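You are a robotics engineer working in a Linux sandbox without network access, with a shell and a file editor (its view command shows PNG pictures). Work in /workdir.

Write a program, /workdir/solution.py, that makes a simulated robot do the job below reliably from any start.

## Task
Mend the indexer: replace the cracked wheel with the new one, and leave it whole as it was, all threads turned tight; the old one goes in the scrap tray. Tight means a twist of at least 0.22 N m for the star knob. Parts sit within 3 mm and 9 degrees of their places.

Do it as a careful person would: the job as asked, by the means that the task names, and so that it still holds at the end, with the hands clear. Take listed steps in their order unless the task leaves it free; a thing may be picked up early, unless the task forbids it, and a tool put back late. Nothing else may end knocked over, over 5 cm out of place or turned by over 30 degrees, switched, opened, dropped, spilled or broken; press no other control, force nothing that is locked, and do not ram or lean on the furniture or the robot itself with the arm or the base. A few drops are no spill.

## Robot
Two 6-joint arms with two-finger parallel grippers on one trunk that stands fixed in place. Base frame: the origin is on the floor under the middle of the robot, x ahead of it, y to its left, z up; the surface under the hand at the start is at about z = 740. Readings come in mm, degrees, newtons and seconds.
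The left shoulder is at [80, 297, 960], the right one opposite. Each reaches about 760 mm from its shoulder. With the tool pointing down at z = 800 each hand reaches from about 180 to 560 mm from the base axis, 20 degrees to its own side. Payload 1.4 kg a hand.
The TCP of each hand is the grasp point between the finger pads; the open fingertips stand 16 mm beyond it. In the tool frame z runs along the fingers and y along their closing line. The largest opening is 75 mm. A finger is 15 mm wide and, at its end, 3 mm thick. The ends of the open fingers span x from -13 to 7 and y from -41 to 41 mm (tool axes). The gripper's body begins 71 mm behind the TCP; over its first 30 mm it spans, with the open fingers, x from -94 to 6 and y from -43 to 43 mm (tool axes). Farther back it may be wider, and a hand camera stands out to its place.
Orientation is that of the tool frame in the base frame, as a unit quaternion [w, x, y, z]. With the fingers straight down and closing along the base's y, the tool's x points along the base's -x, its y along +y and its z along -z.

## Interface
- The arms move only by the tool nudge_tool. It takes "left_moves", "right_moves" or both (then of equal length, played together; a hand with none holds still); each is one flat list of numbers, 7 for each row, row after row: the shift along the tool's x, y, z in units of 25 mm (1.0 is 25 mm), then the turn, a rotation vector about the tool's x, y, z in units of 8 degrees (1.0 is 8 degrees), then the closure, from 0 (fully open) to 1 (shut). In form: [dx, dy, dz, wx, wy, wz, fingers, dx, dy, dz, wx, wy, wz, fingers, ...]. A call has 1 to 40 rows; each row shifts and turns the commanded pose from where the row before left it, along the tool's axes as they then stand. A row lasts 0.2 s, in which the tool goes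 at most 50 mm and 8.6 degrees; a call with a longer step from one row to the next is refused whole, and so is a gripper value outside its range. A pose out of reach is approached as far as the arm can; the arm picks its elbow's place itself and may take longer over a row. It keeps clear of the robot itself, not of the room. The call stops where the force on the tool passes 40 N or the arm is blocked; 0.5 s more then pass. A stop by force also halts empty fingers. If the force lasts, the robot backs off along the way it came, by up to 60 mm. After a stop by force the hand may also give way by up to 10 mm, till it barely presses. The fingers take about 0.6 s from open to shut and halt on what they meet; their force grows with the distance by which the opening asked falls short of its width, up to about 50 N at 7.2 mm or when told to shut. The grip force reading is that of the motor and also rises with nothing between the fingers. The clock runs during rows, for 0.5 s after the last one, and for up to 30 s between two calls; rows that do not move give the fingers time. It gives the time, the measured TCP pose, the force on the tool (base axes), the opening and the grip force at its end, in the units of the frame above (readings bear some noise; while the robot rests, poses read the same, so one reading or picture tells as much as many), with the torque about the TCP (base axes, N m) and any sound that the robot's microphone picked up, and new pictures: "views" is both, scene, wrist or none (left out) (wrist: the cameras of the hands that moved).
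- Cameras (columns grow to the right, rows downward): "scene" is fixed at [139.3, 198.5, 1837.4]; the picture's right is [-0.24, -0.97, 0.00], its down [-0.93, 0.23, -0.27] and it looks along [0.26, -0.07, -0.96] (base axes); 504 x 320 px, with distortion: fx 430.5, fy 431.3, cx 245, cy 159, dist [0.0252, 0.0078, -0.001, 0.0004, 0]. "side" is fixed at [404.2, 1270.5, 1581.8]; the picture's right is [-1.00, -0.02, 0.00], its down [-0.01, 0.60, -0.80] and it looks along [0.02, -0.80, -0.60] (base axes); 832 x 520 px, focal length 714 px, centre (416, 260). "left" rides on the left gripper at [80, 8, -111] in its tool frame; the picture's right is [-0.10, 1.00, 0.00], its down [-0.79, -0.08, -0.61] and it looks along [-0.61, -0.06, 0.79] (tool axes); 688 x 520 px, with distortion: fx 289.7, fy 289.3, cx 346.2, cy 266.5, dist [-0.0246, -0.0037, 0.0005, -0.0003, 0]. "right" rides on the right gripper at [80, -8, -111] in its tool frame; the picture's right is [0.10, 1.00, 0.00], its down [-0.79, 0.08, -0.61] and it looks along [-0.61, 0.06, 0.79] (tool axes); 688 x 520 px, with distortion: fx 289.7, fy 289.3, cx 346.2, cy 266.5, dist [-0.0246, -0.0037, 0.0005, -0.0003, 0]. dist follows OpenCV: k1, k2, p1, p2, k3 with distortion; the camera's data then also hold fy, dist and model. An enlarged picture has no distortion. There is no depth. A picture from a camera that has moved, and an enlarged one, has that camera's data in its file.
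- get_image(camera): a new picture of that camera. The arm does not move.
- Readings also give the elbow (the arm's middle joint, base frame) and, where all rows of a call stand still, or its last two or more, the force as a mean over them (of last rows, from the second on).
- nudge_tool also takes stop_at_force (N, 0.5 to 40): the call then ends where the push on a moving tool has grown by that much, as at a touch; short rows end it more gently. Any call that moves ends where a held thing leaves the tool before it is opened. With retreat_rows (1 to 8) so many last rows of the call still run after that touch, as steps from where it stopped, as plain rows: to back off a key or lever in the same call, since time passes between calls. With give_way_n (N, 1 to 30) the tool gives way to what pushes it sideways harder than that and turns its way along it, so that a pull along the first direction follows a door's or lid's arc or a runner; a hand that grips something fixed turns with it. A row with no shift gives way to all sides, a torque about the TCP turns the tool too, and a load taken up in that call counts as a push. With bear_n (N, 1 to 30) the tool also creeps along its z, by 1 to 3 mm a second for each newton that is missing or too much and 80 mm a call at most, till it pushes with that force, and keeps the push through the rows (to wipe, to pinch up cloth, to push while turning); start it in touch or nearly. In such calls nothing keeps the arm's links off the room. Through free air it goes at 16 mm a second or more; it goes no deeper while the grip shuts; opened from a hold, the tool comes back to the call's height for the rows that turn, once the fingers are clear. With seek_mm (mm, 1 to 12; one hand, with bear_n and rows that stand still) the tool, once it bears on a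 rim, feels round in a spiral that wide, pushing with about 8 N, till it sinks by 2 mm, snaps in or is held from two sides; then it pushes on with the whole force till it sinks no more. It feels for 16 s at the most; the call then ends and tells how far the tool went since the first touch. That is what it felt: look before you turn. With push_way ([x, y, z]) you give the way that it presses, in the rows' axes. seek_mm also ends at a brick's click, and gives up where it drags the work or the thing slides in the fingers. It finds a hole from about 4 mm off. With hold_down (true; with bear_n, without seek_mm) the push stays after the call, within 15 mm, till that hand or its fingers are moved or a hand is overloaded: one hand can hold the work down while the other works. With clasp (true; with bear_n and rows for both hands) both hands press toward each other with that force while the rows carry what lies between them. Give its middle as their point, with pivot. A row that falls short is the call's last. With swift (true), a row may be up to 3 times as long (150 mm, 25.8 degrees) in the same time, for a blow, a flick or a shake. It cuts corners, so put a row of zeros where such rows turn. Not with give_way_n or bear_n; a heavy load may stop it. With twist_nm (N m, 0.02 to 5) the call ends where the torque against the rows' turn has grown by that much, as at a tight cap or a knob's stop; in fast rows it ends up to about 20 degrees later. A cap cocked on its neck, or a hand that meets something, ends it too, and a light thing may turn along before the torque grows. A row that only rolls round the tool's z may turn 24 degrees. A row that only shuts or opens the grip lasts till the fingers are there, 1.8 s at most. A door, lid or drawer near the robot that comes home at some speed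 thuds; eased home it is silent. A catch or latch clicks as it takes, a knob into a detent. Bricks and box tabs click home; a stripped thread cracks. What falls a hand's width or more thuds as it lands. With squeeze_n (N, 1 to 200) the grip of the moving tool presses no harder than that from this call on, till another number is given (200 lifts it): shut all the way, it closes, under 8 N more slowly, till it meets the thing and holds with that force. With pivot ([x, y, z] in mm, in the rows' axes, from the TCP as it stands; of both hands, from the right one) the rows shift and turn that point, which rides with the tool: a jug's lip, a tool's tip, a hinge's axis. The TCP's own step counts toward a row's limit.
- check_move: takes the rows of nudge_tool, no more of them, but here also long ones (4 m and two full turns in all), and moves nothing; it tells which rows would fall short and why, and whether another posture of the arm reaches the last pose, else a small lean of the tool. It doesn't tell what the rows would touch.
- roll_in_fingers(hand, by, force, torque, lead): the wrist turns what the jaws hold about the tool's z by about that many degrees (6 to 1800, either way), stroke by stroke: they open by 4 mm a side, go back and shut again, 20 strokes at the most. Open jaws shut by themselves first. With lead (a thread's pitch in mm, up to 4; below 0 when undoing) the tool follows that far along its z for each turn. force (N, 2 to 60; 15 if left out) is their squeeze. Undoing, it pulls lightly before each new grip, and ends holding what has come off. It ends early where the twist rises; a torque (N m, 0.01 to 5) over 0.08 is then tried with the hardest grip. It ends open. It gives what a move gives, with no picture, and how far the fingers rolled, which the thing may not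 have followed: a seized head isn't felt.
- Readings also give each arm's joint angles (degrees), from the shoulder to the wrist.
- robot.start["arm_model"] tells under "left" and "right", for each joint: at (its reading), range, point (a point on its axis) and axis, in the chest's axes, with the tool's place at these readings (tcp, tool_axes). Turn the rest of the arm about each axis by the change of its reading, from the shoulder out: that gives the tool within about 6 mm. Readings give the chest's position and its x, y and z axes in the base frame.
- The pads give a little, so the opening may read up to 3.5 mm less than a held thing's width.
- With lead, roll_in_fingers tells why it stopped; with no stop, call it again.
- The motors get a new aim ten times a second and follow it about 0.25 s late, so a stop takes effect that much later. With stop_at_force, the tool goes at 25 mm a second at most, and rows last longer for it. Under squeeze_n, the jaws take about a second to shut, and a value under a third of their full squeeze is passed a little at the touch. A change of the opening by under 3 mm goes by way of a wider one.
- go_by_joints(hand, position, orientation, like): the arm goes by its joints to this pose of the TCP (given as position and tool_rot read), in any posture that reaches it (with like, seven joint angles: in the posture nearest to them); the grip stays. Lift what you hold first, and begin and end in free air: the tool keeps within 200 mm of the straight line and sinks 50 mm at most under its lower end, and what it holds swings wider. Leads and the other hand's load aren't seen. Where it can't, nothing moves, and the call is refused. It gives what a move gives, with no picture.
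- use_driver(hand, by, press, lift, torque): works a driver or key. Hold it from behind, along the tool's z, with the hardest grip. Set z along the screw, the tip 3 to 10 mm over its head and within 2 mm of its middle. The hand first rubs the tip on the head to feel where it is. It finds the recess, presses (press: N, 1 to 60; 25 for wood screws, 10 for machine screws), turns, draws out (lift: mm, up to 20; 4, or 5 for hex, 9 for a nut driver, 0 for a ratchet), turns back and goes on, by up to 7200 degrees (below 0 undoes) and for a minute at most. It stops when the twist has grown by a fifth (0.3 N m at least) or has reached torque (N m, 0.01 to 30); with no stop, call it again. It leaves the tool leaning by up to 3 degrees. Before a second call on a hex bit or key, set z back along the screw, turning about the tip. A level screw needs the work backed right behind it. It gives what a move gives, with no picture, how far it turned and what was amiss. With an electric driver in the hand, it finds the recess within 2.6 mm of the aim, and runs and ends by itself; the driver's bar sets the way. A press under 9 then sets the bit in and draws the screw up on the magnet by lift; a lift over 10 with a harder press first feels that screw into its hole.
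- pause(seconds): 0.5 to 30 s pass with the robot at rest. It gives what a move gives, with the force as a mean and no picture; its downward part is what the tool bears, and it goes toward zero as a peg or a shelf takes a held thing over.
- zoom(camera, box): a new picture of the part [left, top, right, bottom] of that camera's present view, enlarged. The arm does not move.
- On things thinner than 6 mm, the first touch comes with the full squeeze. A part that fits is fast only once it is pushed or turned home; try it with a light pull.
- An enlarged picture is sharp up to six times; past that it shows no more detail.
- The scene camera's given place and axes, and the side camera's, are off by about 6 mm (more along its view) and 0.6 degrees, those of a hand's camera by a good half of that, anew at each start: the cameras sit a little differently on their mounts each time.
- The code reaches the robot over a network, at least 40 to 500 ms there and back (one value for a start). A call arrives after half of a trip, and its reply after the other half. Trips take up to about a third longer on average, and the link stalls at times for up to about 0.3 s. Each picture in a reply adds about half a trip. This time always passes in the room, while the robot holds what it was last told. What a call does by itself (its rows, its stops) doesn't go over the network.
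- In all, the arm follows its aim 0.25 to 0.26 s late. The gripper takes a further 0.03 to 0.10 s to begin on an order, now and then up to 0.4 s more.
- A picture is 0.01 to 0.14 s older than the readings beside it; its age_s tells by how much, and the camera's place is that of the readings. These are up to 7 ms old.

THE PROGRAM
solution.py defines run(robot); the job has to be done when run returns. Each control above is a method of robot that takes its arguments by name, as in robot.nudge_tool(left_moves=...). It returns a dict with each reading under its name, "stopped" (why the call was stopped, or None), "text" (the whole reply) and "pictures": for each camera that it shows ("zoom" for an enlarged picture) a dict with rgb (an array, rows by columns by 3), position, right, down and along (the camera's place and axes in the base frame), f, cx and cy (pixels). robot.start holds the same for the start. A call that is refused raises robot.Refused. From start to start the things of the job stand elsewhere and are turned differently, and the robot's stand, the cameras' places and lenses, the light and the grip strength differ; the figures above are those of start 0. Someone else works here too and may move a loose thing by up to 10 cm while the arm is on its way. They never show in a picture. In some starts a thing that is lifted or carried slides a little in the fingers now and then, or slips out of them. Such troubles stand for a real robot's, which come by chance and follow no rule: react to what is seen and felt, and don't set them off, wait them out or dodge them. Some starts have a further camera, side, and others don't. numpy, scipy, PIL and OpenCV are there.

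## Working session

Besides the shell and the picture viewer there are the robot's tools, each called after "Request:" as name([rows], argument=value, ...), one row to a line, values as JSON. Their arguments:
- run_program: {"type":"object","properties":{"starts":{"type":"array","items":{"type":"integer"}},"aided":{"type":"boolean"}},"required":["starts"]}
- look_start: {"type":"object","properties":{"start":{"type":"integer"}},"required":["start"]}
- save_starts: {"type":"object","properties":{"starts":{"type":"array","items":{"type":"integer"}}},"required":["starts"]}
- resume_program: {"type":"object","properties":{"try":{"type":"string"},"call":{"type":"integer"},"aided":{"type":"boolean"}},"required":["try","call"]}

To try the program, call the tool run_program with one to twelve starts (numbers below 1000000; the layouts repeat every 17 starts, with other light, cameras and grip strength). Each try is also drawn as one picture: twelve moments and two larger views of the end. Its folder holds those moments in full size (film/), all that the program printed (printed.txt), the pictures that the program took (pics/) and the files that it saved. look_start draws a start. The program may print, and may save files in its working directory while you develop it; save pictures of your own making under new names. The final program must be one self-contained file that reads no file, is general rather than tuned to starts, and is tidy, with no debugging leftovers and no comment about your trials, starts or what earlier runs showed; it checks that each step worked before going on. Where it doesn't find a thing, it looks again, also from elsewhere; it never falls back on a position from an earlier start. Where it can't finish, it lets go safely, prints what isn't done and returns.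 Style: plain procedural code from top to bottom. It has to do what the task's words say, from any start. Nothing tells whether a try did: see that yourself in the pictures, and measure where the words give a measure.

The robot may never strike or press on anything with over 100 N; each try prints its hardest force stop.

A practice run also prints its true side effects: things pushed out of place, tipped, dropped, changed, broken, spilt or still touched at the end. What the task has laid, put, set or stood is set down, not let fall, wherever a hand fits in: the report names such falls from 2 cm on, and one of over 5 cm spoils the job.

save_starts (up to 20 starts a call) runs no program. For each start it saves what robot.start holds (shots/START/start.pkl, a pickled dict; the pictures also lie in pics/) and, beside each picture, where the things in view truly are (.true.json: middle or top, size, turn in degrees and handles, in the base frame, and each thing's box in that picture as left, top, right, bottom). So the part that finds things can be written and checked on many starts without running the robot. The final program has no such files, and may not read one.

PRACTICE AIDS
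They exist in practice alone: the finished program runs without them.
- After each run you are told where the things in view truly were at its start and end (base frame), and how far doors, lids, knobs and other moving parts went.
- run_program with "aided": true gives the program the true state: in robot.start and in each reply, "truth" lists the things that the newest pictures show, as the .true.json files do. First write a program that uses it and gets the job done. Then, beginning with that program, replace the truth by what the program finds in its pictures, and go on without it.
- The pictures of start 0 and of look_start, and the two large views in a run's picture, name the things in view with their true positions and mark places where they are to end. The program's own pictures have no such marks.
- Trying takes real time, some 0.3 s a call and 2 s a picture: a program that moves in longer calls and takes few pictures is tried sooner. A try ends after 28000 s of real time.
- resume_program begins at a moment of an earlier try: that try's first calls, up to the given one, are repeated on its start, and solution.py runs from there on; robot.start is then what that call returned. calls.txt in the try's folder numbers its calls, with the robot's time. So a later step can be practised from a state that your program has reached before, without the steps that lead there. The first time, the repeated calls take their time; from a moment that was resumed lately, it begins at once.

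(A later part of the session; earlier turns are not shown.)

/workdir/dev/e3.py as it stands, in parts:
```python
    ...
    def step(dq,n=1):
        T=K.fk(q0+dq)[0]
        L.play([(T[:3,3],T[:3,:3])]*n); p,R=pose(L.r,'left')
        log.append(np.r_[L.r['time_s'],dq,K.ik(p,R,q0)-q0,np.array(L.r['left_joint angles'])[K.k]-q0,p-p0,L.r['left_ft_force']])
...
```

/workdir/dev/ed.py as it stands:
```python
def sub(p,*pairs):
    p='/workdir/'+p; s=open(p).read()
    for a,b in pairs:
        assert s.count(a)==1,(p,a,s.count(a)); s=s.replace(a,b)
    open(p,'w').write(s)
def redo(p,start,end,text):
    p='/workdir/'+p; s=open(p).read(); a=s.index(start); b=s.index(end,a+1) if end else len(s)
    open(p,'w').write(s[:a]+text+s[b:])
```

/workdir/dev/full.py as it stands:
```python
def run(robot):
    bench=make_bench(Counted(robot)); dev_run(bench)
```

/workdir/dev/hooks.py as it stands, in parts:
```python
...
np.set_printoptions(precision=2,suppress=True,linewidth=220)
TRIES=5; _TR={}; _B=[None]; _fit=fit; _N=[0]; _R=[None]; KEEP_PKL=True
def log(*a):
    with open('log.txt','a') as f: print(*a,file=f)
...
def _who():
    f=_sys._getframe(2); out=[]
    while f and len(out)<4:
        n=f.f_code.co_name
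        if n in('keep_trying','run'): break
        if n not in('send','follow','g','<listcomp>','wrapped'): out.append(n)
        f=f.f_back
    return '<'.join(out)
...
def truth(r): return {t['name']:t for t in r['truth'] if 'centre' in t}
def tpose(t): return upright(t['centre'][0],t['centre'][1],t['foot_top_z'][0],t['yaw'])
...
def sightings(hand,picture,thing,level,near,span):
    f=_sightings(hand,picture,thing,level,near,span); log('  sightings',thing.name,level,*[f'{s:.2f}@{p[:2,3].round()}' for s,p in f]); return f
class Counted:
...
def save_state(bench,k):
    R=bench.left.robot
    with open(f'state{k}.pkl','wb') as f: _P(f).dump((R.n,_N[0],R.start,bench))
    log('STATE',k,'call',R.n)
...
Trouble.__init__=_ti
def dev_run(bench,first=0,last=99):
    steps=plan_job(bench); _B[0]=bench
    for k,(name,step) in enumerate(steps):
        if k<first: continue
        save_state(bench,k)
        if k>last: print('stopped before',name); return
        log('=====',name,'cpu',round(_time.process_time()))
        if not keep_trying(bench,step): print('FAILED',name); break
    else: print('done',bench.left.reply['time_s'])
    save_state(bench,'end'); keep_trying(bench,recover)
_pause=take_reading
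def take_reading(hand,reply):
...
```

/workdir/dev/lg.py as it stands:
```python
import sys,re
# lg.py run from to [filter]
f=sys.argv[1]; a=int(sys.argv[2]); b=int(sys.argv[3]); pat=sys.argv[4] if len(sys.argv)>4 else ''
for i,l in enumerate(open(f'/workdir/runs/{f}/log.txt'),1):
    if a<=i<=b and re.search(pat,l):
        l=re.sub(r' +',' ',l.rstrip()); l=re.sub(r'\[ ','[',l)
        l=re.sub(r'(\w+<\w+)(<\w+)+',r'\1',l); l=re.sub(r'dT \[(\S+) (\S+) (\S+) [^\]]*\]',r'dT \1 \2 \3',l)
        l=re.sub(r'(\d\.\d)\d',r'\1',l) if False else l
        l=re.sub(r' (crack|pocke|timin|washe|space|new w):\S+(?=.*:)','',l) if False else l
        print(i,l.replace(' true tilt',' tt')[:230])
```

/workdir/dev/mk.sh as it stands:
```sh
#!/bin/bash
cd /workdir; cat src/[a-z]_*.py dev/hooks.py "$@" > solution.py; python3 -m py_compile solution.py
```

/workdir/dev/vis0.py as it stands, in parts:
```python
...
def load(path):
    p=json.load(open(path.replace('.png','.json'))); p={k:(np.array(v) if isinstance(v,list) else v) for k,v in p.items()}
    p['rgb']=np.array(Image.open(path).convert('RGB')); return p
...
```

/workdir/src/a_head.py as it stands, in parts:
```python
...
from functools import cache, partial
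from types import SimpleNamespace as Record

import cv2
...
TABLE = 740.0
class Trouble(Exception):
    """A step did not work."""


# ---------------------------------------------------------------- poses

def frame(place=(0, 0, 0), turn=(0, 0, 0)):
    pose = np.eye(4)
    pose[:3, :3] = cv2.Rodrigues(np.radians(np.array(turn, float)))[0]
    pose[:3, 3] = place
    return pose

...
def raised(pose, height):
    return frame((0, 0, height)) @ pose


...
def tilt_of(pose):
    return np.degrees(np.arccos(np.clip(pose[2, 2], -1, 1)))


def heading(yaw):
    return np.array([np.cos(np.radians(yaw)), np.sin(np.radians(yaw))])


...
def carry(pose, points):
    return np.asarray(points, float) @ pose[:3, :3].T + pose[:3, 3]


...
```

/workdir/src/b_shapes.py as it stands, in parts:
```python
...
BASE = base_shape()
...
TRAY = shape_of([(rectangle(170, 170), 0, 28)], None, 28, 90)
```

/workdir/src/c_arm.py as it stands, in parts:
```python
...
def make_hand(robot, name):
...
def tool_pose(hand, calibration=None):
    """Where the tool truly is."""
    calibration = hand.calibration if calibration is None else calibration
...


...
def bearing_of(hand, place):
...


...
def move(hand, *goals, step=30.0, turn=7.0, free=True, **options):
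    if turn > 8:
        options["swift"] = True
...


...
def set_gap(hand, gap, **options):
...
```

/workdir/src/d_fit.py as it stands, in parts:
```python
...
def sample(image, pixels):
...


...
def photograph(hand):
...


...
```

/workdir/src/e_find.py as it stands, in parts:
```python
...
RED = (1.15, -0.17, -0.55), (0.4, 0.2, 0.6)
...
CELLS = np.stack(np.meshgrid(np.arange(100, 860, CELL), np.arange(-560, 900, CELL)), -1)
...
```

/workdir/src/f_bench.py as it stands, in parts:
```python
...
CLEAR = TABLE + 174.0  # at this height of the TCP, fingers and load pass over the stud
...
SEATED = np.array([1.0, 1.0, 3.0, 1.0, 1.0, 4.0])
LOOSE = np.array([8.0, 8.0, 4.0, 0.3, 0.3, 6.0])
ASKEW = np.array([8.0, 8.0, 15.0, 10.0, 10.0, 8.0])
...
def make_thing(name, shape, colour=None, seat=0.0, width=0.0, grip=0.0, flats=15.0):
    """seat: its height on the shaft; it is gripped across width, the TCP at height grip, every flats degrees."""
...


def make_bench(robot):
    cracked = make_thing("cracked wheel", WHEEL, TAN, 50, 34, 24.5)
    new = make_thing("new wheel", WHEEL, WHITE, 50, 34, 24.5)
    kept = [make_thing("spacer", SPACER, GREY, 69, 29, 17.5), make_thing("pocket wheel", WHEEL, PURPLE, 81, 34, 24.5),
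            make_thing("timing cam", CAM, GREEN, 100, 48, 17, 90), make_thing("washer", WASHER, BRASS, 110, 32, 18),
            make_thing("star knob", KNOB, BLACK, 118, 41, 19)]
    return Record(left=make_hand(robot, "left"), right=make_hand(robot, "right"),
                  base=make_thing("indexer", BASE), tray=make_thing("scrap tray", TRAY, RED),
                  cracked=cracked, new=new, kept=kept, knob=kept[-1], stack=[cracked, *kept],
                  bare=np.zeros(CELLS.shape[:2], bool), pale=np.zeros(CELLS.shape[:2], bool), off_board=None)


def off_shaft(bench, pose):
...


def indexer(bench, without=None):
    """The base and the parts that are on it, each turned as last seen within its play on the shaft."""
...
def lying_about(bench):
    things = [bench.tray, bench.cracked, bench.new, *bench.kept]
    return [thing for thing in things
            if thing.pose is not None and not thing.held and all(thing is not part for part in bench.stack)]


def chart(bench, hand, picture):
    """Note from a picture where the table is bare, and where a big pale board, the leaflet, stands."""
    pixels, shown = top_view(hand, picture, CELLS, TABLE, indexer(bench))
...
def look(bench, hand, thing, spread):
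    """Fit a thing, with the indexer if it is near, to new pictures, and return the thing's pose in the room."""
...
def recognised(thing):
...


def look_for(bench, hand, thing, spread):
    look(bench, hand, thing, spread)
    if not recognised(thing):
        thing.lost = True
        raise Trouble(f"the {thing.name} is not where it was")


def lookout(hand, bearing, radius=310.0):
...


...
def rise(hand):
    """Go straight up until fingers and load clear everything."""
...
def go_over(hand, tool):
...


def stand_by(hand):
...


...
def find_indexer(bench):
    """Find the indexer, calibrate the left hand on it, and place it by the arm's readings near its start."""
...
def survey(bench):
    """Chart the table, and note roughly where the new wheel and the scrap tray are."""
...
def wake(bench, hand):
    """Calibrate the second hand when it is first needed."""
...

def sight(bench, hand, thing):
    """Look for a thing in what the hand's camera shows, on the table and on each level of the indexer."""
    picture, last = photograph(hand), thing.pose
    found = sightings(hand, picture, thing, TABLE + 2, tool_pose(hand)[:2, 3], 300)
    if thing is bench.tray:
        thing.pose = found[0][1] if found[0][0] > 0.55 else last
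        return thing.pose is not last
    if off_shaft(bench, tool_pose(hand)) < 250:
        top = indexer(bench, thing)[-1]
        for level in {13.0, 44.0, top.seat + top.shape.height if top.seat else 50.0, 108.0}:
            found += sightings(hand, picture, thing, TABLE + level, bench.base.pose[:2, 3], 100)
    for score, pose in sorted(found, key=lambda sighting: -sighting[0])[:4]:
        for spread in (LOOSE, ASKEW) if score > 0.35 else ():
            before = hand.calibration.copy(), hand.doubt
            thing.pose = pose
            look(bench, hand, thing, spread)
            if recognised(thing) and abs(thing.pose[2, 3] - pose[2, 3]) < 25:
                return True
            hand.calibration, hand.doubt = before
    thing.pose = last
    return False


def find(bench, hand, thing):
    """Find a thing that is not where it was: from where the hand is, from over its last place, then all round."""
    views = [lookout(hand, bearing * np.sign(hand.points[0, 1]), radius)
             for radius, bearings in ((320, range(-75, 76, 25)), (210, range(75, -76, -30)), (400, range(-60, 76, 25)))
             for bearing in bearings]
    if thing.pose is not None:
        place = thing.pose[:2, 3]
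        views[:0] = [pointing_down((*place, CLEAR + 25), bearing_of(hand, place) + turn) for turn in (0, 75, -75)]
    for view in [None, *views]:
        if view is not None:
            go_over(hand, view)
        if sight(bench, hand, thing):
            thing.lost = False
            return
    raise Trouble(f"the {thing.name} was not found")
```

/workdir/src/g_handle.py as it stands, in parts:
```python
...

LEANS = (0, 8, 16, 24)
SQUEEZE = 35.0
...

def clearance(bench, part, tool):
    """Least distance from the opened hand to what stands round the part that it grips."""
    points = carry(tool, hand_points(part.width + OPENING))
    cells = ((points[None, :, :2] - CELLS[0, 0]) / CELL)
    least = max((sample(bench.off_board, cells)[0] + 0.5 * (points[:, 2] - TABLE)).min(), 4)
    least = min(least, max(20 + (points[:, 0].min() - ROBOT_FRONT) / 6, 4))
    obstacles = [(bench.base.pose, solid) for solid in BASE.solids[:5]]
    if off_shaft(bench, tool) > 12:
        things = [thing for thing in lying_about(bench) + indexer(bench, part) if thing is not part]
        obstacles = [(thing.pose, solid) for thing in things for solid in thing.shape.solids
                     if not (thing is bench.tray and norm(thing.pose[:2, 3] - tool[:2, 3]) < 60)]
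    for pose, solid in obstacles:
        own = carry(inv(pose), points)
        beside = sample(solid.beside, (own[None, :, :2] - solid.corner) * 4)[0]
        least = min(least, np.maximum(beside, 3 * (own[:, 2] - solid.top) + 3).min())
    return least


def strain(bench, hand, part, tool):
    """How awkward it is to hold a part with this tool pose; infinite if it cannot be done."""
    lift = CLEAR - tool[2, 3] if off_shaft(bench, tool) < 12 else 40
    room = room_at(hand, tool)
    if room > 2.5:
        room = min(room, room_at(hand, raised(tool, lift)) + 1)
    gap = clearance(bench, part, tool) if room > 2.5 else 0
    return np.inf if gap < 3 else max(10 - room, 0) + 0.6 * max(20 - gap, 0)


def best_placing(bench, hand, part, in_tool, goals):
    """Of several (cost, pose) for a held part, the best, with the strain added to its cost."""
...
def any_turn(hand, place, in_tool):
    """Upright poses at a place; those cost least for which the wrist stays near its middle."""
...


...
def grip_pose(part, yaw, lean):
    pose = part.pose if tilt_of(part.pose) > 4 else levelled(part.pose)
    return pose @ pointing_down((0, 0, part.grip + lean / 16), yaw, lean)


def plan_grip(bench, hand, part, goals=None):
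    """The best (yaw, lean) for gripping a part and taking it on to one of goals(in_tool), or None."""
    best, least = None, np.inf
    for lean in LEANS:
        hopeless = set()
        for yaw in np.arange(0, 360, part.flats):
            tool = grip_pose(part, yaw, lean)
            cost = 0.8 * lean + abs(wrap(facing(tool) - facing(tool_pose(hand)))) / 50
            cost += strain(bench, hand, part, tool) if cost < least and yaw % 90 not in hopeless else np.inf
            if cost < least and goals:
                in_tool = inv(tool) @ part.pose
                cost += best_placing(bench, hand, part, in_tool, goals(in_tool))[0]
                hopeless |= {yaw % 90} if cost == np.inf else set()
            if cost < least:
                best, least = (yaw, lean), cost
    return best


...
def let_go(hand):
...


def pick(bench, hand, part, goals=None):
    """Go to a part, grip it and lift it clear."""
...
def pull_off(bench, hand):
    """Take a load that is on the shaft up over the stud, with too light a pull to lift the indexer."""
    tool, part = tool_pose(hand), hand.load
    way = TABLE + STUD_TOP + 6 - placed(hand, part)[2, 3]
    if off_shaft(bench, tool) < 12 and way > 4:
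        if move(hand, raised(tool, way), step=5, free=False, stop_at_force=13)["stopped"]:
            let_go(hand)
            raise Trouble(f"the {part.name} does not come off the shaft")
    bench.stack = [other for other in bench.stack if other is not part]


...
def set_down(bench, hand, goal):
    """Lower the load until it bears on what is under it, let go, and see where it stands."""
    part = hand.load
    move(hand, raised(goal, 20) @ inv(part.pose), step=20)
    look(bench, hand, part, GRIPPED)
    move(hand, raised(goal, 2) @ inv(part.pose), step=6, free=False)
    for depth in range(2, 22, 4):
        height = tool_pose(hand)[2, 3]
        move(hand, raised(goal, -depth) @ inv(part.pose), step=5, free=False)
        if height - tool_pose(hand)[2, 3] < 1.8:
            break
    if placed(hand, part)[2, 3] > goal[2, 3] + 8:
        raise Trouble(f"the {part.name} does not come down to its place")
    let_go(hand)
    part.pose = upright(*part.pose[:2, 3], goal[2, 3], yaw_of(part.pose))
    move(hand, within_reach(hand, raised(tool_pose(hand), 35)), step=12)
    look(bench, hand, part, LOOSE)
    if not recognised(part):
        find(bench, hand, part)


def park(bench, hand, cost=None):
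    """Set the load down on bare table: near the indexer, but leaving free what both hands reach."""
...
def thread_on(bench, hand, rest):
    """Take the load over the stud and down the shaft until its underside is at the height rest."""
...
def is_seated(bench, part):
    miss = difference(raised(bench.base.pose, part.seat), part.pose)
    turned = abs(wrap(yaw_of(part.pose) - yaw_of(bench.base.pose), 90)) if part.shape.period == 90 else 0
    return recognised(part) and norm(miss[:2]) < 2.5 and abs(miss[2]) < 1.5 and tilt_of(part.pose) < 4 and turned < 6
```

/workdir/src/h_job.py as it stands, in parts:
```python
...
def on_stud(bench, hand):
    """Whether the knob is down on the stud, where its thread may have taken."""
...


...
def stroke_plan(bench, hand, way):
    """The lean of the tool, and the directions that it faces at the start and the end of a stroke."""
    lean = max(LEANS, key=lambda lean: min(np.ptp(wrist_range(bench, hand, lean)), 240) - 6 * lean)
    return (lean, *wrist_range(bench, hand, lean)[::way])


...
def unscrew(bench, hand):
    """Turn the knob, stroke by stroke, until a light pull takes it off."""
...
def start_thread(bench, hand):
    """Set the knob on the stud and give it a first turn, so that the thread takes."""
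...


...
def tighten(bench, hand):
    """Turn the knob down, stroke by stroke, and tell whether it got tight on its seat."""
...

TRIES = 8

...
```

```bash
cd /workdir; python3 dev/lg.py 019_start37 232 380 | grep -v -E "settle|move<pick|set_gap|let_go" | sed -E 's/ (pocke|timin):[0-9.]+\/[0-9]+//g; s/ F \[[^]]*\] Tz \S+//' | cut -c1-150
```

```text
232 STATE 6 call 244
233 ===== scrapping the cracked wheel cpu 58
234 c245 t=383.9 r travel<go_over [312.7 -391.9 963.1] yaw -20 lean 0.2 gap 74.9
235 c246 t=394.9 l move<rise [427.6 259.7 913.7] yaw 15 lean 0.8 gap 47.1
236 c247 t=397.3 l travel<go_over [454. 94.7 912.8] yaw -23 lean 23.3 gap 47.1
239  fit49 look<look_for dT 1.56 -0.77 -2.1 crack:0.59/230 index:0.70/176 [455.85 95.59 788.96 -127.76 0.07] ERR [-0.4 0.2 -0.5] 0.3 tt 0
240  fit50 look<look_for dT 0.04 -0.02 -0.04 crack:0.59/232 index:0.72/181 [455.86 95.59 788.91 -127.78 0.05] ERR [-0.4 0.2 -0.6] 0.2 tt 0
243  fit51 look<look_for dT -0.11 -0.61 1.63 crack:0.95/345 index:0.72/173 [456.6 95.29 789.32 -127.91 0.12] ERR [0.3 -0. -0.2] 0.1 tt 0
246 c258 t=413.6 l move<pull_off [456.8 96.7 902.6] yaw -23 lean 24.2 gap 32.3
247 c259 t=414.8 l move<rise [456.1 97.2 910.9] yaw -23 lean 24.2 gap 32.3
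248  fit52 look<check_load dT 0.05 -0.44 -0.47 crack:0.95/342 index:0.82/180 [453.33 97.23 884.03 -127.82 0.24] in [10.29 -0.03 24.22] ERR [-1. 0.8 0.
249 c262 t=418.5 l travel<go_over [443.7 -106.5 911.1] yaw -46 lean 23.4 gap 32.3
250  sightings scrap tray 742.0 0.58@[466. -161.] 0.11@[444. -40.] 0.11@[351. -122.]
251 TROUBLE the left hand does not reach into the scrap tray
252 c264 t=423.6 l travel<go_over [558.2 250. 910.4] yaw 1 lean 23.4 gap 32.3
253 c266 t=426.5 l move<set_down [561.5 246.7 792.3] yaw -0 lean 24.4 gap 32.3
254  fit53 look<set_down dT -0. 0. 0. crack:0.95/340 [562.09 246.45 766.11 -105.36 0.49] in [10.32 -0.06 24.14] ERR [-2.9 -2. -0.4] -0.3 tt 1
255 c269 t=428.8 l move<set_down [562. 247. 770.3] yaw -0 lean 24.6 gap 32.3
256 c270 t=430.1 l move<set_down [562. 246.9 766.6] yaw -0 lean 24.6 gap 32.3
257 c271 t=431.3 l move<set_down [562.1 246.9 766.2] yaw -0 lean 24.6 gap 32.3
260 c274 t=435.0 l move<set_down [565.4 246.1 801.1] yaw -0 lean 25.4 gap 51.3
261  fit54 look<set_down dT -1.15 -0.47 -1.51 crack:0.97/400 [562.01 246.08 740.22 -105.25 0.16] ERR [-3. -2.4 0.7] -0.2 tt 0
262 c277 t=444.6 r travel<go_over [312.5 -392.7 963.6] yaw -20 lean 0.4 gap 74.9
263 c278 t=447.1 l move<rise [563.7 245.8 911.5] yaw -0 lean 24.9 gap 51.3
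264 c279 t=450.4 l travel<go_over [541.1 246. 919.7] yaw 59 lean 2.5 gap 51.3
267  fit55 look<look_for dT 0.83 -0.31 1.25 crack:0.64/244 [562.55 246.66 739.9 -105.27 0.17] ERR [-2.4 -1.8 0.4] -0.2 tt 0
268  fit56 look<look_for dT 0.14 -0.1 0.22 crack:0.63/243 [562.77 246.49 740.16 -105.26 0.17] ERR [-2.2 -2. 0.7] -0.2 tt 0
271  fit57 look<look_for dT 0.46 -2.59 -0.27 crack:0.96/324 [562.48 246.86 740.55 -105.81 0.36] ERR [0.5 -2.7 1. ] -0.8 tt 0
277 c293 t=468.3 l move<rise [538.8 248.8 910.2] yaw 59 lean 1.1 gap 32.5
278  fit58 look<check_load dT -0. -0.01 0.01 crack:0.96/310 [539.39 248.99 882.32 -106.17 0.93] in [-0.32 0.06 27.85] ERR [-1.8 -3. 2.8] -0.1 tt 1
279 c296 t=470.5 l travel<go_over [542.1 245.8 912.2] yaw 60 lean 1.8 gap 32.5
280 c298 t=473.4 l move<set_down [543.4 245.1 789.1] yaw 60 lean 1.3 gap 32.5
281  fit59 look<set_down dT -0. -0. 0. crack:0.96/312 [542.92 245.22 761.28 -104.78 1.48] in [-0.29 0.04 27.81] ERR [-1.8 -5.6 0.8] -0.7 tt 1
282 c301 t=475.7 l move<set_down [543.3 246.2 769.6] yaw 60 lean 2.1 gap 32.5
283 c302 t=477.3 l move<set_down [547.3 243.9 768.2] yaw 60 lean 1.3 gap 32.5
286 c305 t=480.8 l move<set_down [532.3 246. 800. ] yaw 60 lean 4.0 gap 51.4
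287  fit60 look<set_down dT -0.02 -0.11 -0.75 crack:0.96/345 [544.32 245.92 741.79 -105.41 0.05] ERR [-1.6 -3.9 2.3] -0.4 tt 0
288 c308 t=483.6 l move<rise [520.6 247.7 913.4] yaw 61 lean 2.1 gap 51.4
289 c309 t=486.6 l travel<go_over [308.3 392.3 975.3] yaw 20 lean 0.8 gap 51.4
290 c310 t=490.2 r travel<go_over [319.5 -38.7 963.9] yaw 45 lean 0.4 gap 74.9
292  fit61 calibrate_camera<wake dT 0. 0. 0. finge:0.97/70 [319.3 -38.8 964. -135.18 179.64] in [0. 0. 0.]
293  fit62 lock_on<wake dT 7.33 -13.71 -0.13 index:0.91/143 [456.25 95.35 740. -128.03 0. ] ERR [-2.7 -3.6 0.5] -1.0 tt 0
294  fit63 lock_on<wake dT 0.26 -0.4 -0.71 index:0.90/142 [456.25 95.35 740. -128.03 0. ] ERR [-2.7 -3.6 0.5] -1.0 tt 0
295 TROUBLE the right hand cannot get at the cracked wheel
296 c314 t=502.6 r travel<go_over [316. -392. 967.9] yaw -21 lean 0.5 gap 74.9
297 c315 t=505.6 l travel<go_over [506.6 247.2 906.4] yaw 29 lean 1.9 gap 51.4
300  fit64 look<look_for dT -0.36 0.03 0.65 crack:0.95/382 [545.54 245.45 740.67 -105.41 0.06] ERR [-0.4 -4.3 1.2] -0.4 tt 0
303  fit65 look<look_for dT -0.3 0.11 -0.02 crack:0.95/374 [545.58 245.44 740.63 -105.37 0.15] ERR [-0.4 -4.4 1.1] -0.3 tt 0
308 c328 t=521.4 l move<rise [521.7 249.4 913. ] yaw 30 lean 1.3 gap 33.0
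309  fit66 look<check_load dT -0. 0. 0. crack:0.95/339 [521.32 248.82 890.06 -105.27 1.05] in [1.06 -0.03 22.97] ERR [-2.9 -3.4 2.6] -0.2 tt 1
310 c331 t=524.5 l travel<go_over [551.5 245.7 909.6] yaw 60 lean 3.3 gap 33.0
311 c333 t=527.3 l move<set_down [541.1 245.5 784.1] yaw 61 lean 1.7 gap 33.0
312  fit67 look<set_down dT 0. 0. -0. crack:0.96/339 [539.94 244.59 761.14 -74.77 1.92] in [1.07 -0.02 23. ] ERR [-1.7 -3.3 0.6] -0.7 tt 2
313 c336 t=529.6 l move<set_down [535.8 245.5 767.4] yaw 60 lean 3.6 gap 33.0
314 c337 t=531.5 l move<set_down [535.9 245.7 767.1] yaw 60 lean 3.6 gap 33.0
317 c340 t=535.0 l move<set_down [517.8 245.4 802. ] yaw 61 lean 7.2 gap 51.9
318  fit68 look<set_down dT -0.09 -0.08 -0.16 crack:0.21/81 [529.12 244.46 740.2 -72.72 0.02] ERR [7.2 -6.6 -4.3] 1.3 tt 5
319  fit69 look<set_down dT 0.09 0.2 -1.32 crack:0.52/203 [519.79 247.96 743.99 -75.81 0.06] ERR [-2.2 -3.3 -0.5] -1.8 tt 5
320  sightings cracked wheel 742.0 0.62@[520. 248.] 0.18@[804. 253.] 0.16@[858. 274.]
321  sightings cracked wheel 848.0 0.11@[595. 189.] 0.08@[505. 173.] 0.06@[496. 236.]
322  sightings cracked wheel 790.0 0.31@[505. 236.] 0.06@[500. 149.] 0.05@[453. 234.]
323  sightings cracked wheel 784.0 0.32@[505. 236.] 0.07@[500. 149.] 0.05@[453. 234.]
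324  sightings cracked wheel 753.0 0.42@[519. 246.] 0.10@[491. 187.] 0.07@[517. 140.]
325  fit70 look<sight dT 0.25 -0.11 -0.01 crack:0.51/200 [520.16 248.04 742.68 13.78 0.08] ERR [-1.8 -3.2 -1.8] -2.2 tt 5
326  fit71 look<sight dT 0.17 0.01 -0.4 crack:0.58/226 [519.74 247.31 744.3 14.23 0.06] ERR [-2.2 -3.9 -0.2] -1.7 tt 5
327 c346 t=540.9 l move<rise [488.5 248.4 913.9] yaw 60 lean 6.6 gap 51.9
328 c347 t=543.9 l travel<go_over [310.9 391.4 970.3] yaw 20 lean 0.6 gap 51.9
329 TROUBLE the right hand cannot get at the cracked wheel
330 c348 t=551.9 r travel<go_over [314.3 -392.9 967.3] yaw -20 lean 0.5 gap 74.9
331 c349 t=554.8 l travel<go_over [516.1 246.6 905.2] yaw 14 lean 0.8 gap 51.9
334  fit72 look<look_for dT 2.08 -0.39 2.08 crack:0.70/263 [523.2 246.75 744.11 14.35 0.21] ERR [1.2 -4.4 -0.4] -1.6 tt 5
335  fit73 look<look_for dT 0.95 -0.23 0.41 crack:0.73/275 [524.48 246.36 744.55 14.37 0.2 ] ERR [2.5 -4.8 0. ] -1.6 tt 5
338  fit74 look<look_for dT 0.17 0.95 -0.01 crack:0.88/310 [524.6 246.25 745.12 14.8 2.38] ERR [3. -5.1 0.6] -1.2 tt 5
343 c362 t=570.8 l move<rise [504.3 248.8 911.9] yaw 15 lean 0.1 gap 33.0
344  fit75 look<check_load dT -0.01 0.01 0.01 crack:0.95/323 [503.71 249.25 886.85 14.82 3.7 ] in [0.48 0.51 25.1 ] ERR [0.2 -4.6 3.3] -0.1 tt 5
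345 c365 t=573.3 l travel<go_over [574.6 245.4 914. ] yaw 30 lean 12.6 gap 33.0
346 c367 t=576.9 l travel<go_over [544. 231.8 914.3] yaw 75 lean 2.5 gap 33.0
347 c369 t=579.7 l move<set_down [572.9 228.7 785.8] yaw 75 lean 2.6 gap 33.0
348  fit76 look<set_down dT -0. -0. 0. crack:0.94/320 [573.06 229.17 760.72 75.46 1.35] in [0.49 0.51 25.08] ERR [2.6 -5.1 2.2] -0.5 tt 3
349 c372 t=581.8 l move<set_down [579.7 228.3 768.3] yaw 75 lean 3.8 gap 33.0
350 c373 t=583.0 l move<set_down [584.2 226.4 767.9] yaw 75 lean 4.4 gap 33.0
353 c376 t=586.5 l move<set_down [583. 227. 804.3] yaw 75 lean 4.8 gap 52.1
354  fit77 look<set_down dT -2.45 0.27 -3.94 crack:0.94/377 [582.66 227.39 740.67 75.19 0.19] ERR [1. -4.7 1.2] -0.8 tt 0
355 c379 t=589.4 l move<rise [577.4 229.8 928.5] yaw 76 lean 9.0 gap 52.1
356 c380 t=593.1 l travel<go_over [308.1 391.4 967.3] yaw 20 lean 1.9 gap 52.1
357 TROUBLE the right hand cannot get at the cracked wheel
358 c381 t=601.5 r travel<go_over [311.7 -392.9 964.2] yaw -20 lean 0.3 gap 74.9
359 c382 t=605.7 l travel<go_over [567.7 229.1 916.8] yaw 90 lean 3.5 gap 52.1
362  fit78 look<look_for dT -0.34 0.43 0.15 crack:0.94/378 [581.06 227.11 739.73 75.12 0.26] ERR [-0.6 -5. 0.2] -0.9 tt 0
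365  fit79 look<look_for dT -0.18 -0.04 0.94 crack:0.96/372 [581.1 227.11 738.66 75.12 0.34] ERR [-0.6 -5. -0.8] -0.9 tt 0
372 TROUBLE the fingers missed the cracked wheel
373 STATE end call 396
374 c397 t=624.9 l move<rise [553.4 230.6 892.7] yaw 90 lean 0.7 gap 51.6
375 c398 t=626.1 l move<rise [537.1 232. 902.2] yaw 90 lean 3.0 gap 51.6
376 c399 t=627.2 l move<rise [522.5 233.3 910.7] yaw 90 lean 4.0 gap 51.6
```

View /workdir/runs/019_start37/film.png

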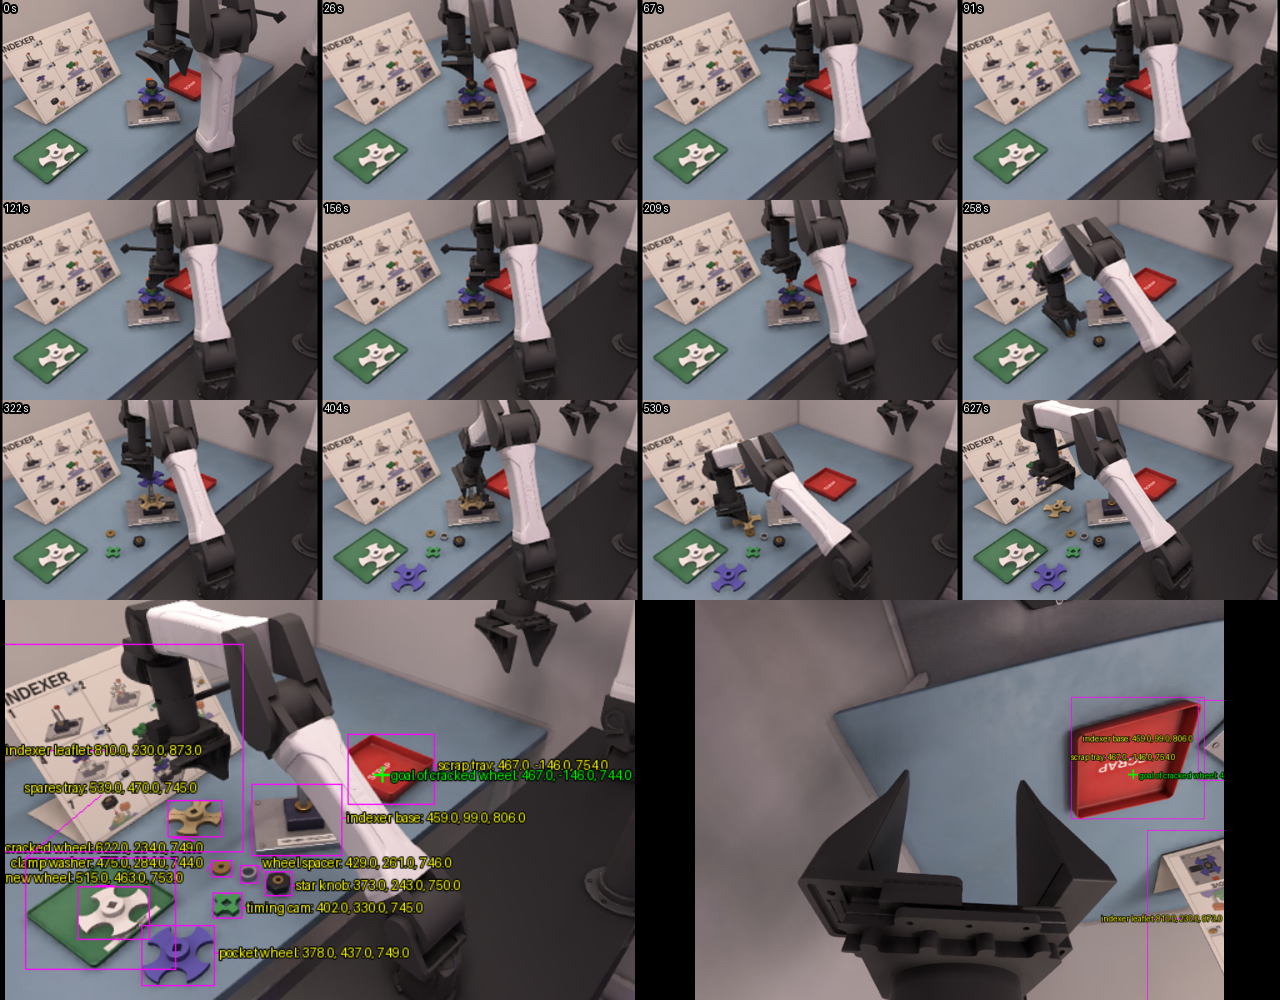

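```bash
cd /workdir; cp -r src /tmp/src_019; mkdir -p dev/old; cp -r src dev/old/src_019; cat > /tmp/e.py <<'EOF'
import sys; sys.path.insert(0,'dev')
from ed import *
sub('src/a_head.py',
 ("from types import SimpleNamespace as Record\n",""),
 ('''    """A step did not work."""

''','''    """A step did not work."""


class Record:
    """A few named fields."""

    def __init__(self, **fields):
        vars(self).update(fields)

'''))
sub('src/f_bench.py',
 ('''    return Record(left=make_hand(robot, "left"), right=make_hand(robot, "right"),
                  base=make_thing("indexer", BASE), tray=make_thing("scrap tray", TRAY, RED),
                  cracked=cracked, new=new, kept=kept, knob=kept[-1], stack=[cracked, *kept],
''','''    return Record(left=make_hand(robot, "left"), right=make_hand(robot, "right"), working=None,
                  base=make_thing("indexer", BASE), tray=make_thing("scrap tray", TRAY, RED),
                  cracked=cracked, new=new, kept=kept, knob=kept[-1], stack=[cracked, *kept], tight=False,
'''),
 ('''    things = [bench.tray, bench.cracked, bench.new, *bench.kept]
    return [thing for thing in things
            if thing.pose is not None and not thing.held and all(thing is not part for part in bench.stack)]
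''','''    things = [bench.tray, bench.cracked, bench.new, *bench.kept]
    return [thing for thing in things if thing.pose is not None and not thing.held and thing not in bench.stack]


def on_plate(bench, pose, margin=0.0):
    return (abs(carry(inv(bench.base.pose), pose[:3, 3])[:2]) < BASE.solids[0].outline.max(0) + margin).all()
'''))
redo('src/f_bench.py','def sight(bench','def find(bench','''def sight(bench, hand, thing):
    """Look for a thing in what the hand's camera shows, on the table and on each level of the indexer."""
    picture, last = photograph(hand), thing.pose
    found = sightings(hand, picture, thing, TABLE + 2, tool_pose(hand)[:2, 3], 300)
    if thing is bench.tray:
        score, pose = found[0]
        stayed = last is not None and norm(pose[:2, 3] - last[:2, 3]) < 20
        thing.pose = pose if score > 0.55 or stayed and score > 0.3 else last
        return thing.pose is not last
    twins = [other.pose for other in lying_about(bench) if other.shape is thing.shape and not other.lost]
    found = [(score, pose) for score, pose in found
             if not on_plate(bench, pose) and all(norm(pose[:2, 3] - twin[:2, 3]) > 20 for twin in twins)]
    if off_shaft(bench, tool_pose(hand)) < 300:
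        tops = {part.seat + solid.top for part in indexer(bench, thing)[-2:] for solid in part.shape.solids}
        for level in tops | {13.0, 44.0, thing.seat}:
            found += sightings(hand, picture, thing, TABLE + level, bench.base.pose[:2, 3], 110)
    for score, pose in sorted(found, key=lambda sighting: -sighting[0])[:4]:
        for spread in (LOOSE, ASKEW) if score > 0.35 else ():
            before = hand.calibration.copy(), hand.doubt
            thing.pose = pose
            look(bench, hand, thing, spread)
            if recognised(thing) and abs(thing.pose[2, 3] - pose[2, 3]) < 25:
                return True
            hand.calibration, hand.doubt = before
    thing.pose = last
    return False


''')
sub('src/f_bench.py',
 ('''        if sight(bench, hand, thing):
            thing.lost = False
            return
    raise Trouble(f"the {thing.name} was not found")
''','''        if sight(bench, hand, thing):
            thing.lost = False
            return True
    return False
'''),
 ('''    views = [lookout(hand, bearing * np.sign''','''    thing.lost = True
    views = [lookout(hand, bearing * np.sign'''))
sub('src/g_handle.py',
 ("LEANS = (0, 8, 16, 24)","LEANS = (0, 8, 16, 24, -12, 32, -24)"),
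 ('''    obstacles = [(bench.base.pose, solid) for solid in BASE.solids[:5]]
    if off_shaft(bench, tool) > 12:
        things = [thing for thing in lying_about(bench) + indexer(bench, part) if thing is not part]
        obstacles = [(thing.pose, solid) for thing in things for solid in thing.shape.solids
                     if not (thing is bench.tray and norm(thing.pose[:2, 3] - tool[:2, 3]) < 60)]
    for pose, solid in obstacles:
        own = carry(inv(pose), points)
        beside = sample(solid.beside, (own[None, :, :2] - solid.corner) * 4)[0]
        least = min(least, np.maximum(beside, 3 * (own[:, 2] - solid.top) + 3).min())
    return least
''','''    in_tray = bench.tray.pose is not None and norm(bench.tray.pose[:2, 3] - tool[:2, 3]) < 85
    things = [thing for thing in lying_about(bench) if thing is not part and not (thing is bench.tray and in_tray)]
    obstacles = [(bench.base.pose, solid) for solid in BASE.solids[:5]]
    if off_shaft(bench, tool) > 12:
        things, obstacles = things + indexer(bench, part), []
    for pose, solid in obstacles + [(thing.pose, solid) for thing in things for solid in thing.shape.solids]:
        beside, above = distances(pose, solid, points)
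        least = min(least, np.maximum(beside, 3 * above + 3).min())
    return least


def overhung(bench, part):
    """Whether something of the indexer is in the way of lifting a part that lies beside the shaft."""
    rim = carry(part.pose, part.shape.edges[:, :3])
    gaps = [distances(thing.pose, solid, rim)[0].min() for thing in indexer(bench, part) for solid in thing.shape.solids
            if thing.pose[2, 3] + solid.bottom > rim[:, 2].max() - 3]
    return off_shaft(bench, part.pose) > 12 and min(gaps, default=1) < 0.5
'''),
 ('''def clearance(bench, part, tool):''','''def distances(pose, solid, points):
    """How far points are beside a solid's plan, and how far above its top."""
    own = carry(inv(pose), points)
    return sample(solid.beside, (own[None, :, :2] - solid.corner) * 4)[0], own[:, 2] - solid.top


def clearance(bench, part, tool):'''),
 ("max(10 - room, 0) + 0.6","max(10 - room, 0) ** 2 / 4 + 0.6"),
 ("part.grip + lean / 16), yaw, lean)","part.grip + max(lean / 16, -lean / 6)), yaw, lean)"),
 ('''    best, least = None, np.inf
    for lean in LEANS:
''','''    best, least = None, np.inf
    for lean in () if overhung(bench, part) else LEANS:
'''),
 ("cost = 0.8 * lean + abs","cost = max(0.8 * lean, -2 * lean) + abs"),
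 ("    bench.stack = [other for other in bench.stack if other is not part]\n","    if part in bench.stack:\n        bench.stack.remove(part)\n"),
 ('''    look(bench, hand, part, LOOSE)
    if not recognised(part):
        find(bench, hand, part)
''','''    look_for(bench, hand, part, LOOSE)
'''),
 ("abs(miss[2]) < 1.5 and","abs(miss[2]) < 2.5 and"),
 )
sub('src/h_job.py',("lean = max(LEANS, key","lean = max(LEANS[:4], key"))
redo('src/h_job.py','TRIES = 8',None,'''SETBACKS = 7  # troubles in a row before giving up
MOST_STEPS = 70


def other_hand(bench, hand):
    return bench.left if hand is bench.right else bench.right


def take_over(bench, hand):
    """Clear the way for a hand."""
    if bench.working is not hand:
        stand_by(other_hand(bench, hand))
        bench.working = hand
    if bench.base.pose is not None:
        wake(bench, hand)
    return hand


def get_ready(bench):
    bench.base.pose = None
    take_over(bench, bench.left)
    find_indexer(bench)
    survey(bench)


def note_place(bench, part):
    """Count a part as on the stack if it is seen to sit there."""
    if part in bench.stack:
        bench.stack.remove(part)
    if on_stud(bench, bench.left) if part is bench.knob else is_seated(bench, part):
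        bench.stack.append(part)


def search(bench, thing):
    """Find a thing again, first with the hand that is at work."""
    for hand in (bench.working, other_hand(bench, bench.working)):
        if find(bench, take_over(bench, hand), thing):
            return note_place(bench, thing)
    raise Trouble(f"the {thing.name} was not found")


def set_aside(bench, part, hand):
    take_over(bench, hand)
    if part is bench.knob and part in bench.stack:
        unscrew(bench, hand)
    else:
        pick(bench, hand, part)
    park(bench, hand)


def hand_over(bench, part, taker):
    """Have the other hand lay a part where the taker reaches it."""
    giver = take_over(bench, other_hand(bench, taker))
    pick(bench, giver, part)
    reach = norm(CELLS - taker.points[0, :2], axis=-1)
    park(bench, giver, np.where(reach < 520, 3 * np.maximum(reach, 420), np.inf))


def places_in_tray(bench, hand, in_tool, offsets=(0, -10, -20)):
    """Poses for the cracked wheel in the scrap tray, at offsets from its middle away from the hand's stand."""
    middle = bench.tray.pose[:2, 3]
    places = [(*middle + offset * heading(bearing_of(hand, middle)), TABLE + 4) for offset in offsets]
    return [(cost + 4 * k, goal) for k, place in enumerate(places) for cost, goal in any_turn(hand, place, in_tool)]


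def lay_in_tray(bench, hand):
    wheel, tray = hand.load, bench.tray
    for attempt in range(6):
        goal = best_placing(bench, hand, wheel, wheel.pose, places_in_tray(bench, hand, wheel.pose))[1]
        if goal is None:
            raise Trouble(f"the {hand.name} hand does not reach into the scrap tray")
        go_over(hand, goal @ inv(wheel.pose))
        if attempt and norm(tray.pose[:2, 3] - aimed[:2, 3]) < 20:
            return set_down(bench, hand, goal)
        aimed = tray.pose
        if not find(bench, hand, tray):
            raise Trouble("the scrap tray was not found")
    raise Trouble("the scrap tray does not stay in one place")


def is_scrapped(bench):
    wheel, tray = bench.cracked.pose, bench.tray.pose
    return abs(carry(inv(tray), wheel[:3, 3])[:2]).max() < 40 and wheel[2, 3] < TABLE + 10 and tilt_of(wheel) < 6


def scrap(bench):
    """Take the cracked wheel to the scrap tray with a hand that reaches well past both, else pass it on."""
    wheel = bench.cracked
    nearest = min((bench.left, bench.right), key=lambda hand: norm(bench.tray.pose[:2, 3] - hand.points[0, :2]))
    for hand in (nearest, other_hand(bench, nearest)):
        goals = partial(places_in_tray, bench, hand, offsets=[15])
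        if plan_grip(bench, hand, wheel, goals):
            pick(bench, take_over(bench, hand), wheel, goals)
            return lay_in_tray(bench, hand)
    hand_over(bench, wheel, nearest)


def put_on(bench, part):
    hand = bench.left
    if not plan_grip(bench, hand, part):
        return hand_over(bench, part, hand)
    pick(bench, take_over(bench, hand), part, partial(seatings, bench, hand, part))
    if part is bench.knob:
        start_thread(bench, hand)
    else:
        thread_on(bench, hand, part.seat)
        let_go(hand)
        move(hand, raised(tool_pose(hand), 20), step=8)
        look_for(bench, hand, part, SEATED)
    note_place(bench, part)
    if part not in bench.stack:
        raise Trouble(f"the {part.name} is not on its seat")


def fasten(bench):
    hand = take_over(bench, bench.left)
    bench.tight = tighten(bench, hand)
    if not bench.tight:
        unscrew(bench, hand)
        raise Trouble("the knob does not run down to its seat")


def next_step(bench):
    """What is to be done next, going by where things are."""
    if bench.off_board is None:
        return partial(get_ready, bench)
    for thing in (bench.cracked, *bench.kept, bench.new, bench.tray):
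        if thing.lost or thing.pose is None:
            return partial(search, bench, thing)
    strays = [part for part in lying_about(bench) if part is not bench.tray and on_plate(bench, part.pose, 10)]
    for part in strays:
        for hand in (bench.left, bench.right):
            if plan_grip(bench, hand, part):
                return partial(set_aside, bench, part, hand)
    if bench.stack and bench.stack[-1] is not bench.cracked and (strays or bench.cracked in bench.stack):
        return partial(set_aside, bench, bench.stack[-1], bench.left)
    if bench.cracked in bench.stack or not is_scrapped(bench):
        return partial(scrap, bench)
    if bench.knob not in bench.stack:
        return partial(put_on, bench, [bench.new, *bench.kept][len(bench.stack)])
    return partial(fasten, bench)


def recover(bench):
    """After trouble: free the fingers, take the hand up, and put down what it holds."""
    hand = bench.working or bench.left
    if hand.load is bench.knob and on_stud(bench, hand):
        let_go(hand)
        note_place(bench, bench.knob)
    if not hand.load and hand.gap < 20:
        set_gap(hand, 50)
    if hand.load:
        pull_off(bench, hand)
    rise(hand)
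    if hand.load:
        park(bench, hand)


def worked(robot, step):
    try:
        step()
        return True
    except (Trouble, robot.Refused) as trouble:
        print("Trouble:", trouble)
        return False


def report(bench):
    undone = [] if bench.off_board is not None and bench.tray.pose is not None and is_scrapped(bench) else [
        "the cracked wheel is not in the scrap tray"]
    undone += [f"the {part.name} is not on the shaft" for part in (bench.new, *bench.kept) if part not in bench.stack]
    print("The indexer is mended." if bench.tight else "Not done: " + ", ".join(undone or ["the knob is not tight"]))


def run(robot):
    bench, setbacks = make_bench(robot), 0
    for _ in range(MOST_STEPS):
        if bench.tight or setbacks == SETBACKS:
            break
        ready = not setbacks or worked(robot, partial(recover, bench))
        setbacks = 0 if ready and worked(robot, next_step(bench)) else setbacks + 1
    if any(worked(robot, partial(recover, bench)) for _ in range(3)):
        worked(robot, partial(stand_by, bench.working or bench.left))
    report(bench)
''')
EOF
python3 /tmp/e.py; cat src/[a-z]_*.py > /tmp/all.py; python3 -m py_compile /tmp/all.py; python3 -m pyflakes /tmp/all.py 2>&1 | head
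```

```text
python3.13: No module named pyflakes
```

```bash
cd /workdir; cat > /tmp/e.py <<'EOF'
import sys; sys.path.insert(0,'dev')
from ed import *
sub('src/f_bench.py',("stack=[cracked, *kept], tight=False,\n","stack=[cracked, *kept],\n                  scrapped=False, tight=False,\n"))
redo('src/h_job.py','def note_place','def hand_over','''def search(bench, thing):
    """Find a thing again, and strike it from the stack if it no longer sits there."""
    first = bench.right if thing is bench.tray else bench.working
    if not any(find(bench, take_over(bench, hand), thing) for hand in (first, other_hand(bench, first))):
        raise Trouble(f"the {thing.name} was not found")
    if thing in bench.stack and not (on_stud(bench, first) if thing is bench.knob else is_seated(bench, thing)):
        bench.stack.remove(thing)


def set_aside(bench, part, hand):
    take_over(bench, hand)
    if part is bench.knob and on_stud(bench, hand):
        unscrew(bench, hand)
    else:
        pick(bench, hand, part)
    park(bench, hand)


''')
redo('src/h_job.py','def lay_in_tray','def scrap(','''def lay_in_tray(bench, hand):
    """Carry the cracked wheel to the scrap tray, look whether that has stayed in its place, and set it down."""
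    wheel, tray, stayed = hand.load, bench.tray, False
    for _ in range(6):
        goal = best_placing(bench, hand, wheel, wheel.pose, places_in_tray(bench, hand, wheel.pose))[1]
        if goal is None:
            raise Trouble(f"the {hand.name} hand does not reach into the scrap tray")
        go_over(hand, goal @ inv(wheel.pose))
        if stayed:
            set_down(bench, hand, goal)
            rise(hand)
            break
        before = tray.pose
        stayed = find(bench, hand, tray) and norm(tray.pose[:2, 3] - before[:2, 3]) < 20
    if hand.load or not find(bench, hand, tray) or abs(carry(inv(tray.pose), wheel.pose[:3, 3])).max() > 42:
        raise Trouble("the cracked wheel does not lie in the scrap tray")
    bench.scrapped = True


''')
sub('src/h_job.py',
('''        look_for(bench, hand, part, SEATED)
    note_place(bench, part)
    if part not in bench.stack:
        raise Trouble(f"the {part.name} is not on its seat")
''','''        look_for(bench, hand, part, SEATED)
        if not is_seated(bench, part):
            raise Trouble(f"the {part.name} is not on its seat")
    bench.stack.append(part)
'''),
("    if bench.cracked in bench.stack or not is_scrapped(bench):","    if not bench.scrapped:"),
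('''        let_go(hand)
        note_place(bench, bench.knob)
''','''        let_go(hand)
'''),
('''    undone = [] if bench.off_board is not None and bench.tray.pose is not None and is_scrapped(bench) else [
        "the cracked wheel is not in the scrap tray"]
''','''    undone = [] if bench.scrapped else ["the cracked wheel is not in the scrap tray"]
'''))
s=open('dev/hooks.py').read()
a=s.index('def dev_run'); b=s.index('_pause=take_reading')
s=s[:a]+'''_next=next_step; _K=[0]; MOST_STEPS=45; SETBACKS=4; STOP=[lambda bench,step:False]
def next_step(bench):
    _B[0]=bench; save_state(bench,_K[0]); _K[0]+=1; step=_next(bench)
    log('=====',step.func.__name__,*[a.name for a in step.args[1:]],'cpu',round(_time.process_time()))
    if STOP[0](bench,step): bench.tight=True; return lambda:print('stopped early')
    return step
_run=run
def run(robot): _run(Counted(robot))
DROPS=[0,0.0]; _rng=np.random.default_rng(int(_time.time()*1e6)%2**31); _send2=send
def send(hand,aims,**o):
    who=_who()
    if hand.load and DROPS[0] and len(aims)>4 and not o and who.startswith(('travel','move<rise','move<set_down')) and tool_pose(hand)[2,3]>(CLEAR-30 if who.startswith('move<set') else 0) and _rng.random()<DROPS[1]*(1 if who.startswith('travel') else 0.35):
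        k=int(_rng.integers(1,len(aims)-1)); part=hand.load; DROPS[0]-=1
        _send2(hand,aims[:k]); hand.closure=1-(part.width+10)/75
        _send2(hand,aims[k:k+4]); hand.closure=1.0
        try: _send2(hand,[hand.aim])
        finally:
            _time.sleep(2); r=hand.robot.get_image(camera='scene'); n={'washer':'clamp washer','spacer':'wheel spacer'}.get(part.name,part.name); T=truth(r)
            log('DROP',part.name,who,'tcp off shaft',round(off_shaft(_B[0],tool_pose(hand))),*(['in base',carry(inv(tpose(T['indexer base'])),T[n]['centre']).round(),'tilt',T[n]['tilt']] if n in T and 'indexer base' in T else ['unseen']))
    return _send2(hand,aims,**o)
'''+s[b:]
s=s.replace("TRIES=5; ","")
open('dev/hooks.py','w').write(s)
open('dev/full.py','w').write('')
open('dev/drops.py','w').write('DROPS[:]=[6,0.4]\nSTOP[0]=lambda bench,step: step.func is fasten\n')
EOF
python3 /tmp/e.py; cat > dev/st.py <<'EOF'
# offline: load a saved state
import sys,glob,pickle,types
exec(open('/workdir/dev/off.py').read())
class Fake:
    Refused=type('Refused',(Exception,),{})
def conv(o,seen):
    if id(o) in seen: return seen[id(o)]
    if isinstance(o,types.SimpleNamespace):
        r=Record(); seen[id(o)]=r; vars(r).update({k:conv(v,seen) for k,v in vars(o).items()}); return r
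    if isinstance(o,list): return [conv(v,seen) for v in o]
    return o
def state(path):
    class U(pickle.Unpickler):
        def persistent_load(s,i): return Fake if i=='robot' else globals()[i]
        def find_class(s,m,n): return Record if n=='Record' else super().find_class(m,n)
    b=conv(U(open(path,'rb')).load()[3],{})
    for k,v in dict(working=b.left,scrapped=False,tight=False).items(): vars(b).setdefault(k,v)
    for h in (b.left,b.right): vars(h).setdefault('refused',[])
    return b
EOF
cat > /tmp/t.py <<'EOF'
exec(open('/workdir/dev/st.py').read())
import time
for r in sorted(glob.glob('/workdir/runs/019_*'))+['/workdir/runs/018_start34']:
    try: b=state(r+'/state6.pkl')
    except Exception as e: print(r,e); continue
    t=time.time()
    out=[plan_grip(b,h,b.cracked,partial(places_in_tray,b,h,offsets=[15])) if b.tray.pose is not None else '?' for h in (b.left,b.right)]
    print(r[-7:],b.base.pose[:2,3].round(),None if b.tray.pose is None else b.tray.pose[:2,3].round(),out,'new',plan_grip(b,b.left,b.new,partial(seatings,b,b.left,b.new)),round(time.time()-t,1))
EOF
python3 /tmp/t.py
```

```text
start35 [353.  70.] [ 390. -171.] [(np.float64(60.0), 32), (np.float64(255.0), 0)] new (np.float64(300.0), 0) 9.7
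start36 [362. 175.] [388. -42.] [(np.float64(315.0), 0), (np.float64(90.0), 32)] new (np.float64(30.0), 0) 3.2
start37 [456.  95.] [ 448. -116.] [(np.float64(105.0), 24), (np.float64(135.0), 32)] new (np.float64(300.0), 0) 8.2
start38 [417. 226.] [355. -47.] [(np.float64(90.0), 0), None] new (np.float64(345.0), 0) 3.8
start39 [338. 205.] [ 395. -107.] [(np.float64(315.0), 0), (np.float64(105.0), 32)] new (np.float64(30.0), 0) 4.6
start41 [383. 172.] [ 452. -111.] [(np.float64(75.0), 24), (np.float64(105.0), 32)] new (np.float64(30.0), 0) 6.3
start42 [481. 107.] [ 530. -116.] [None, (np.float64(165.0), 32)] new (np.float64(120.0), 0) 3.1
/workdir/runs/019_start44 [Errno 2] No such file or directory: '/workdir/runs/019_start44/state6.pkl'
start45 [428. 140.] [ 502. -173.] [None, (np.float64(120.0), 32)] new (np.float64(225.0), 0) 3.3
start47 [366.  26.] [ 389. -224.] [None, (np.float64(270.0), 0)] new (np.float64(300.0), 0) 9.3
/workdir/runs/018_start34 [Errno 2] No such file or directory: '/workdir/runs/018_start34/state6.pkl'
```

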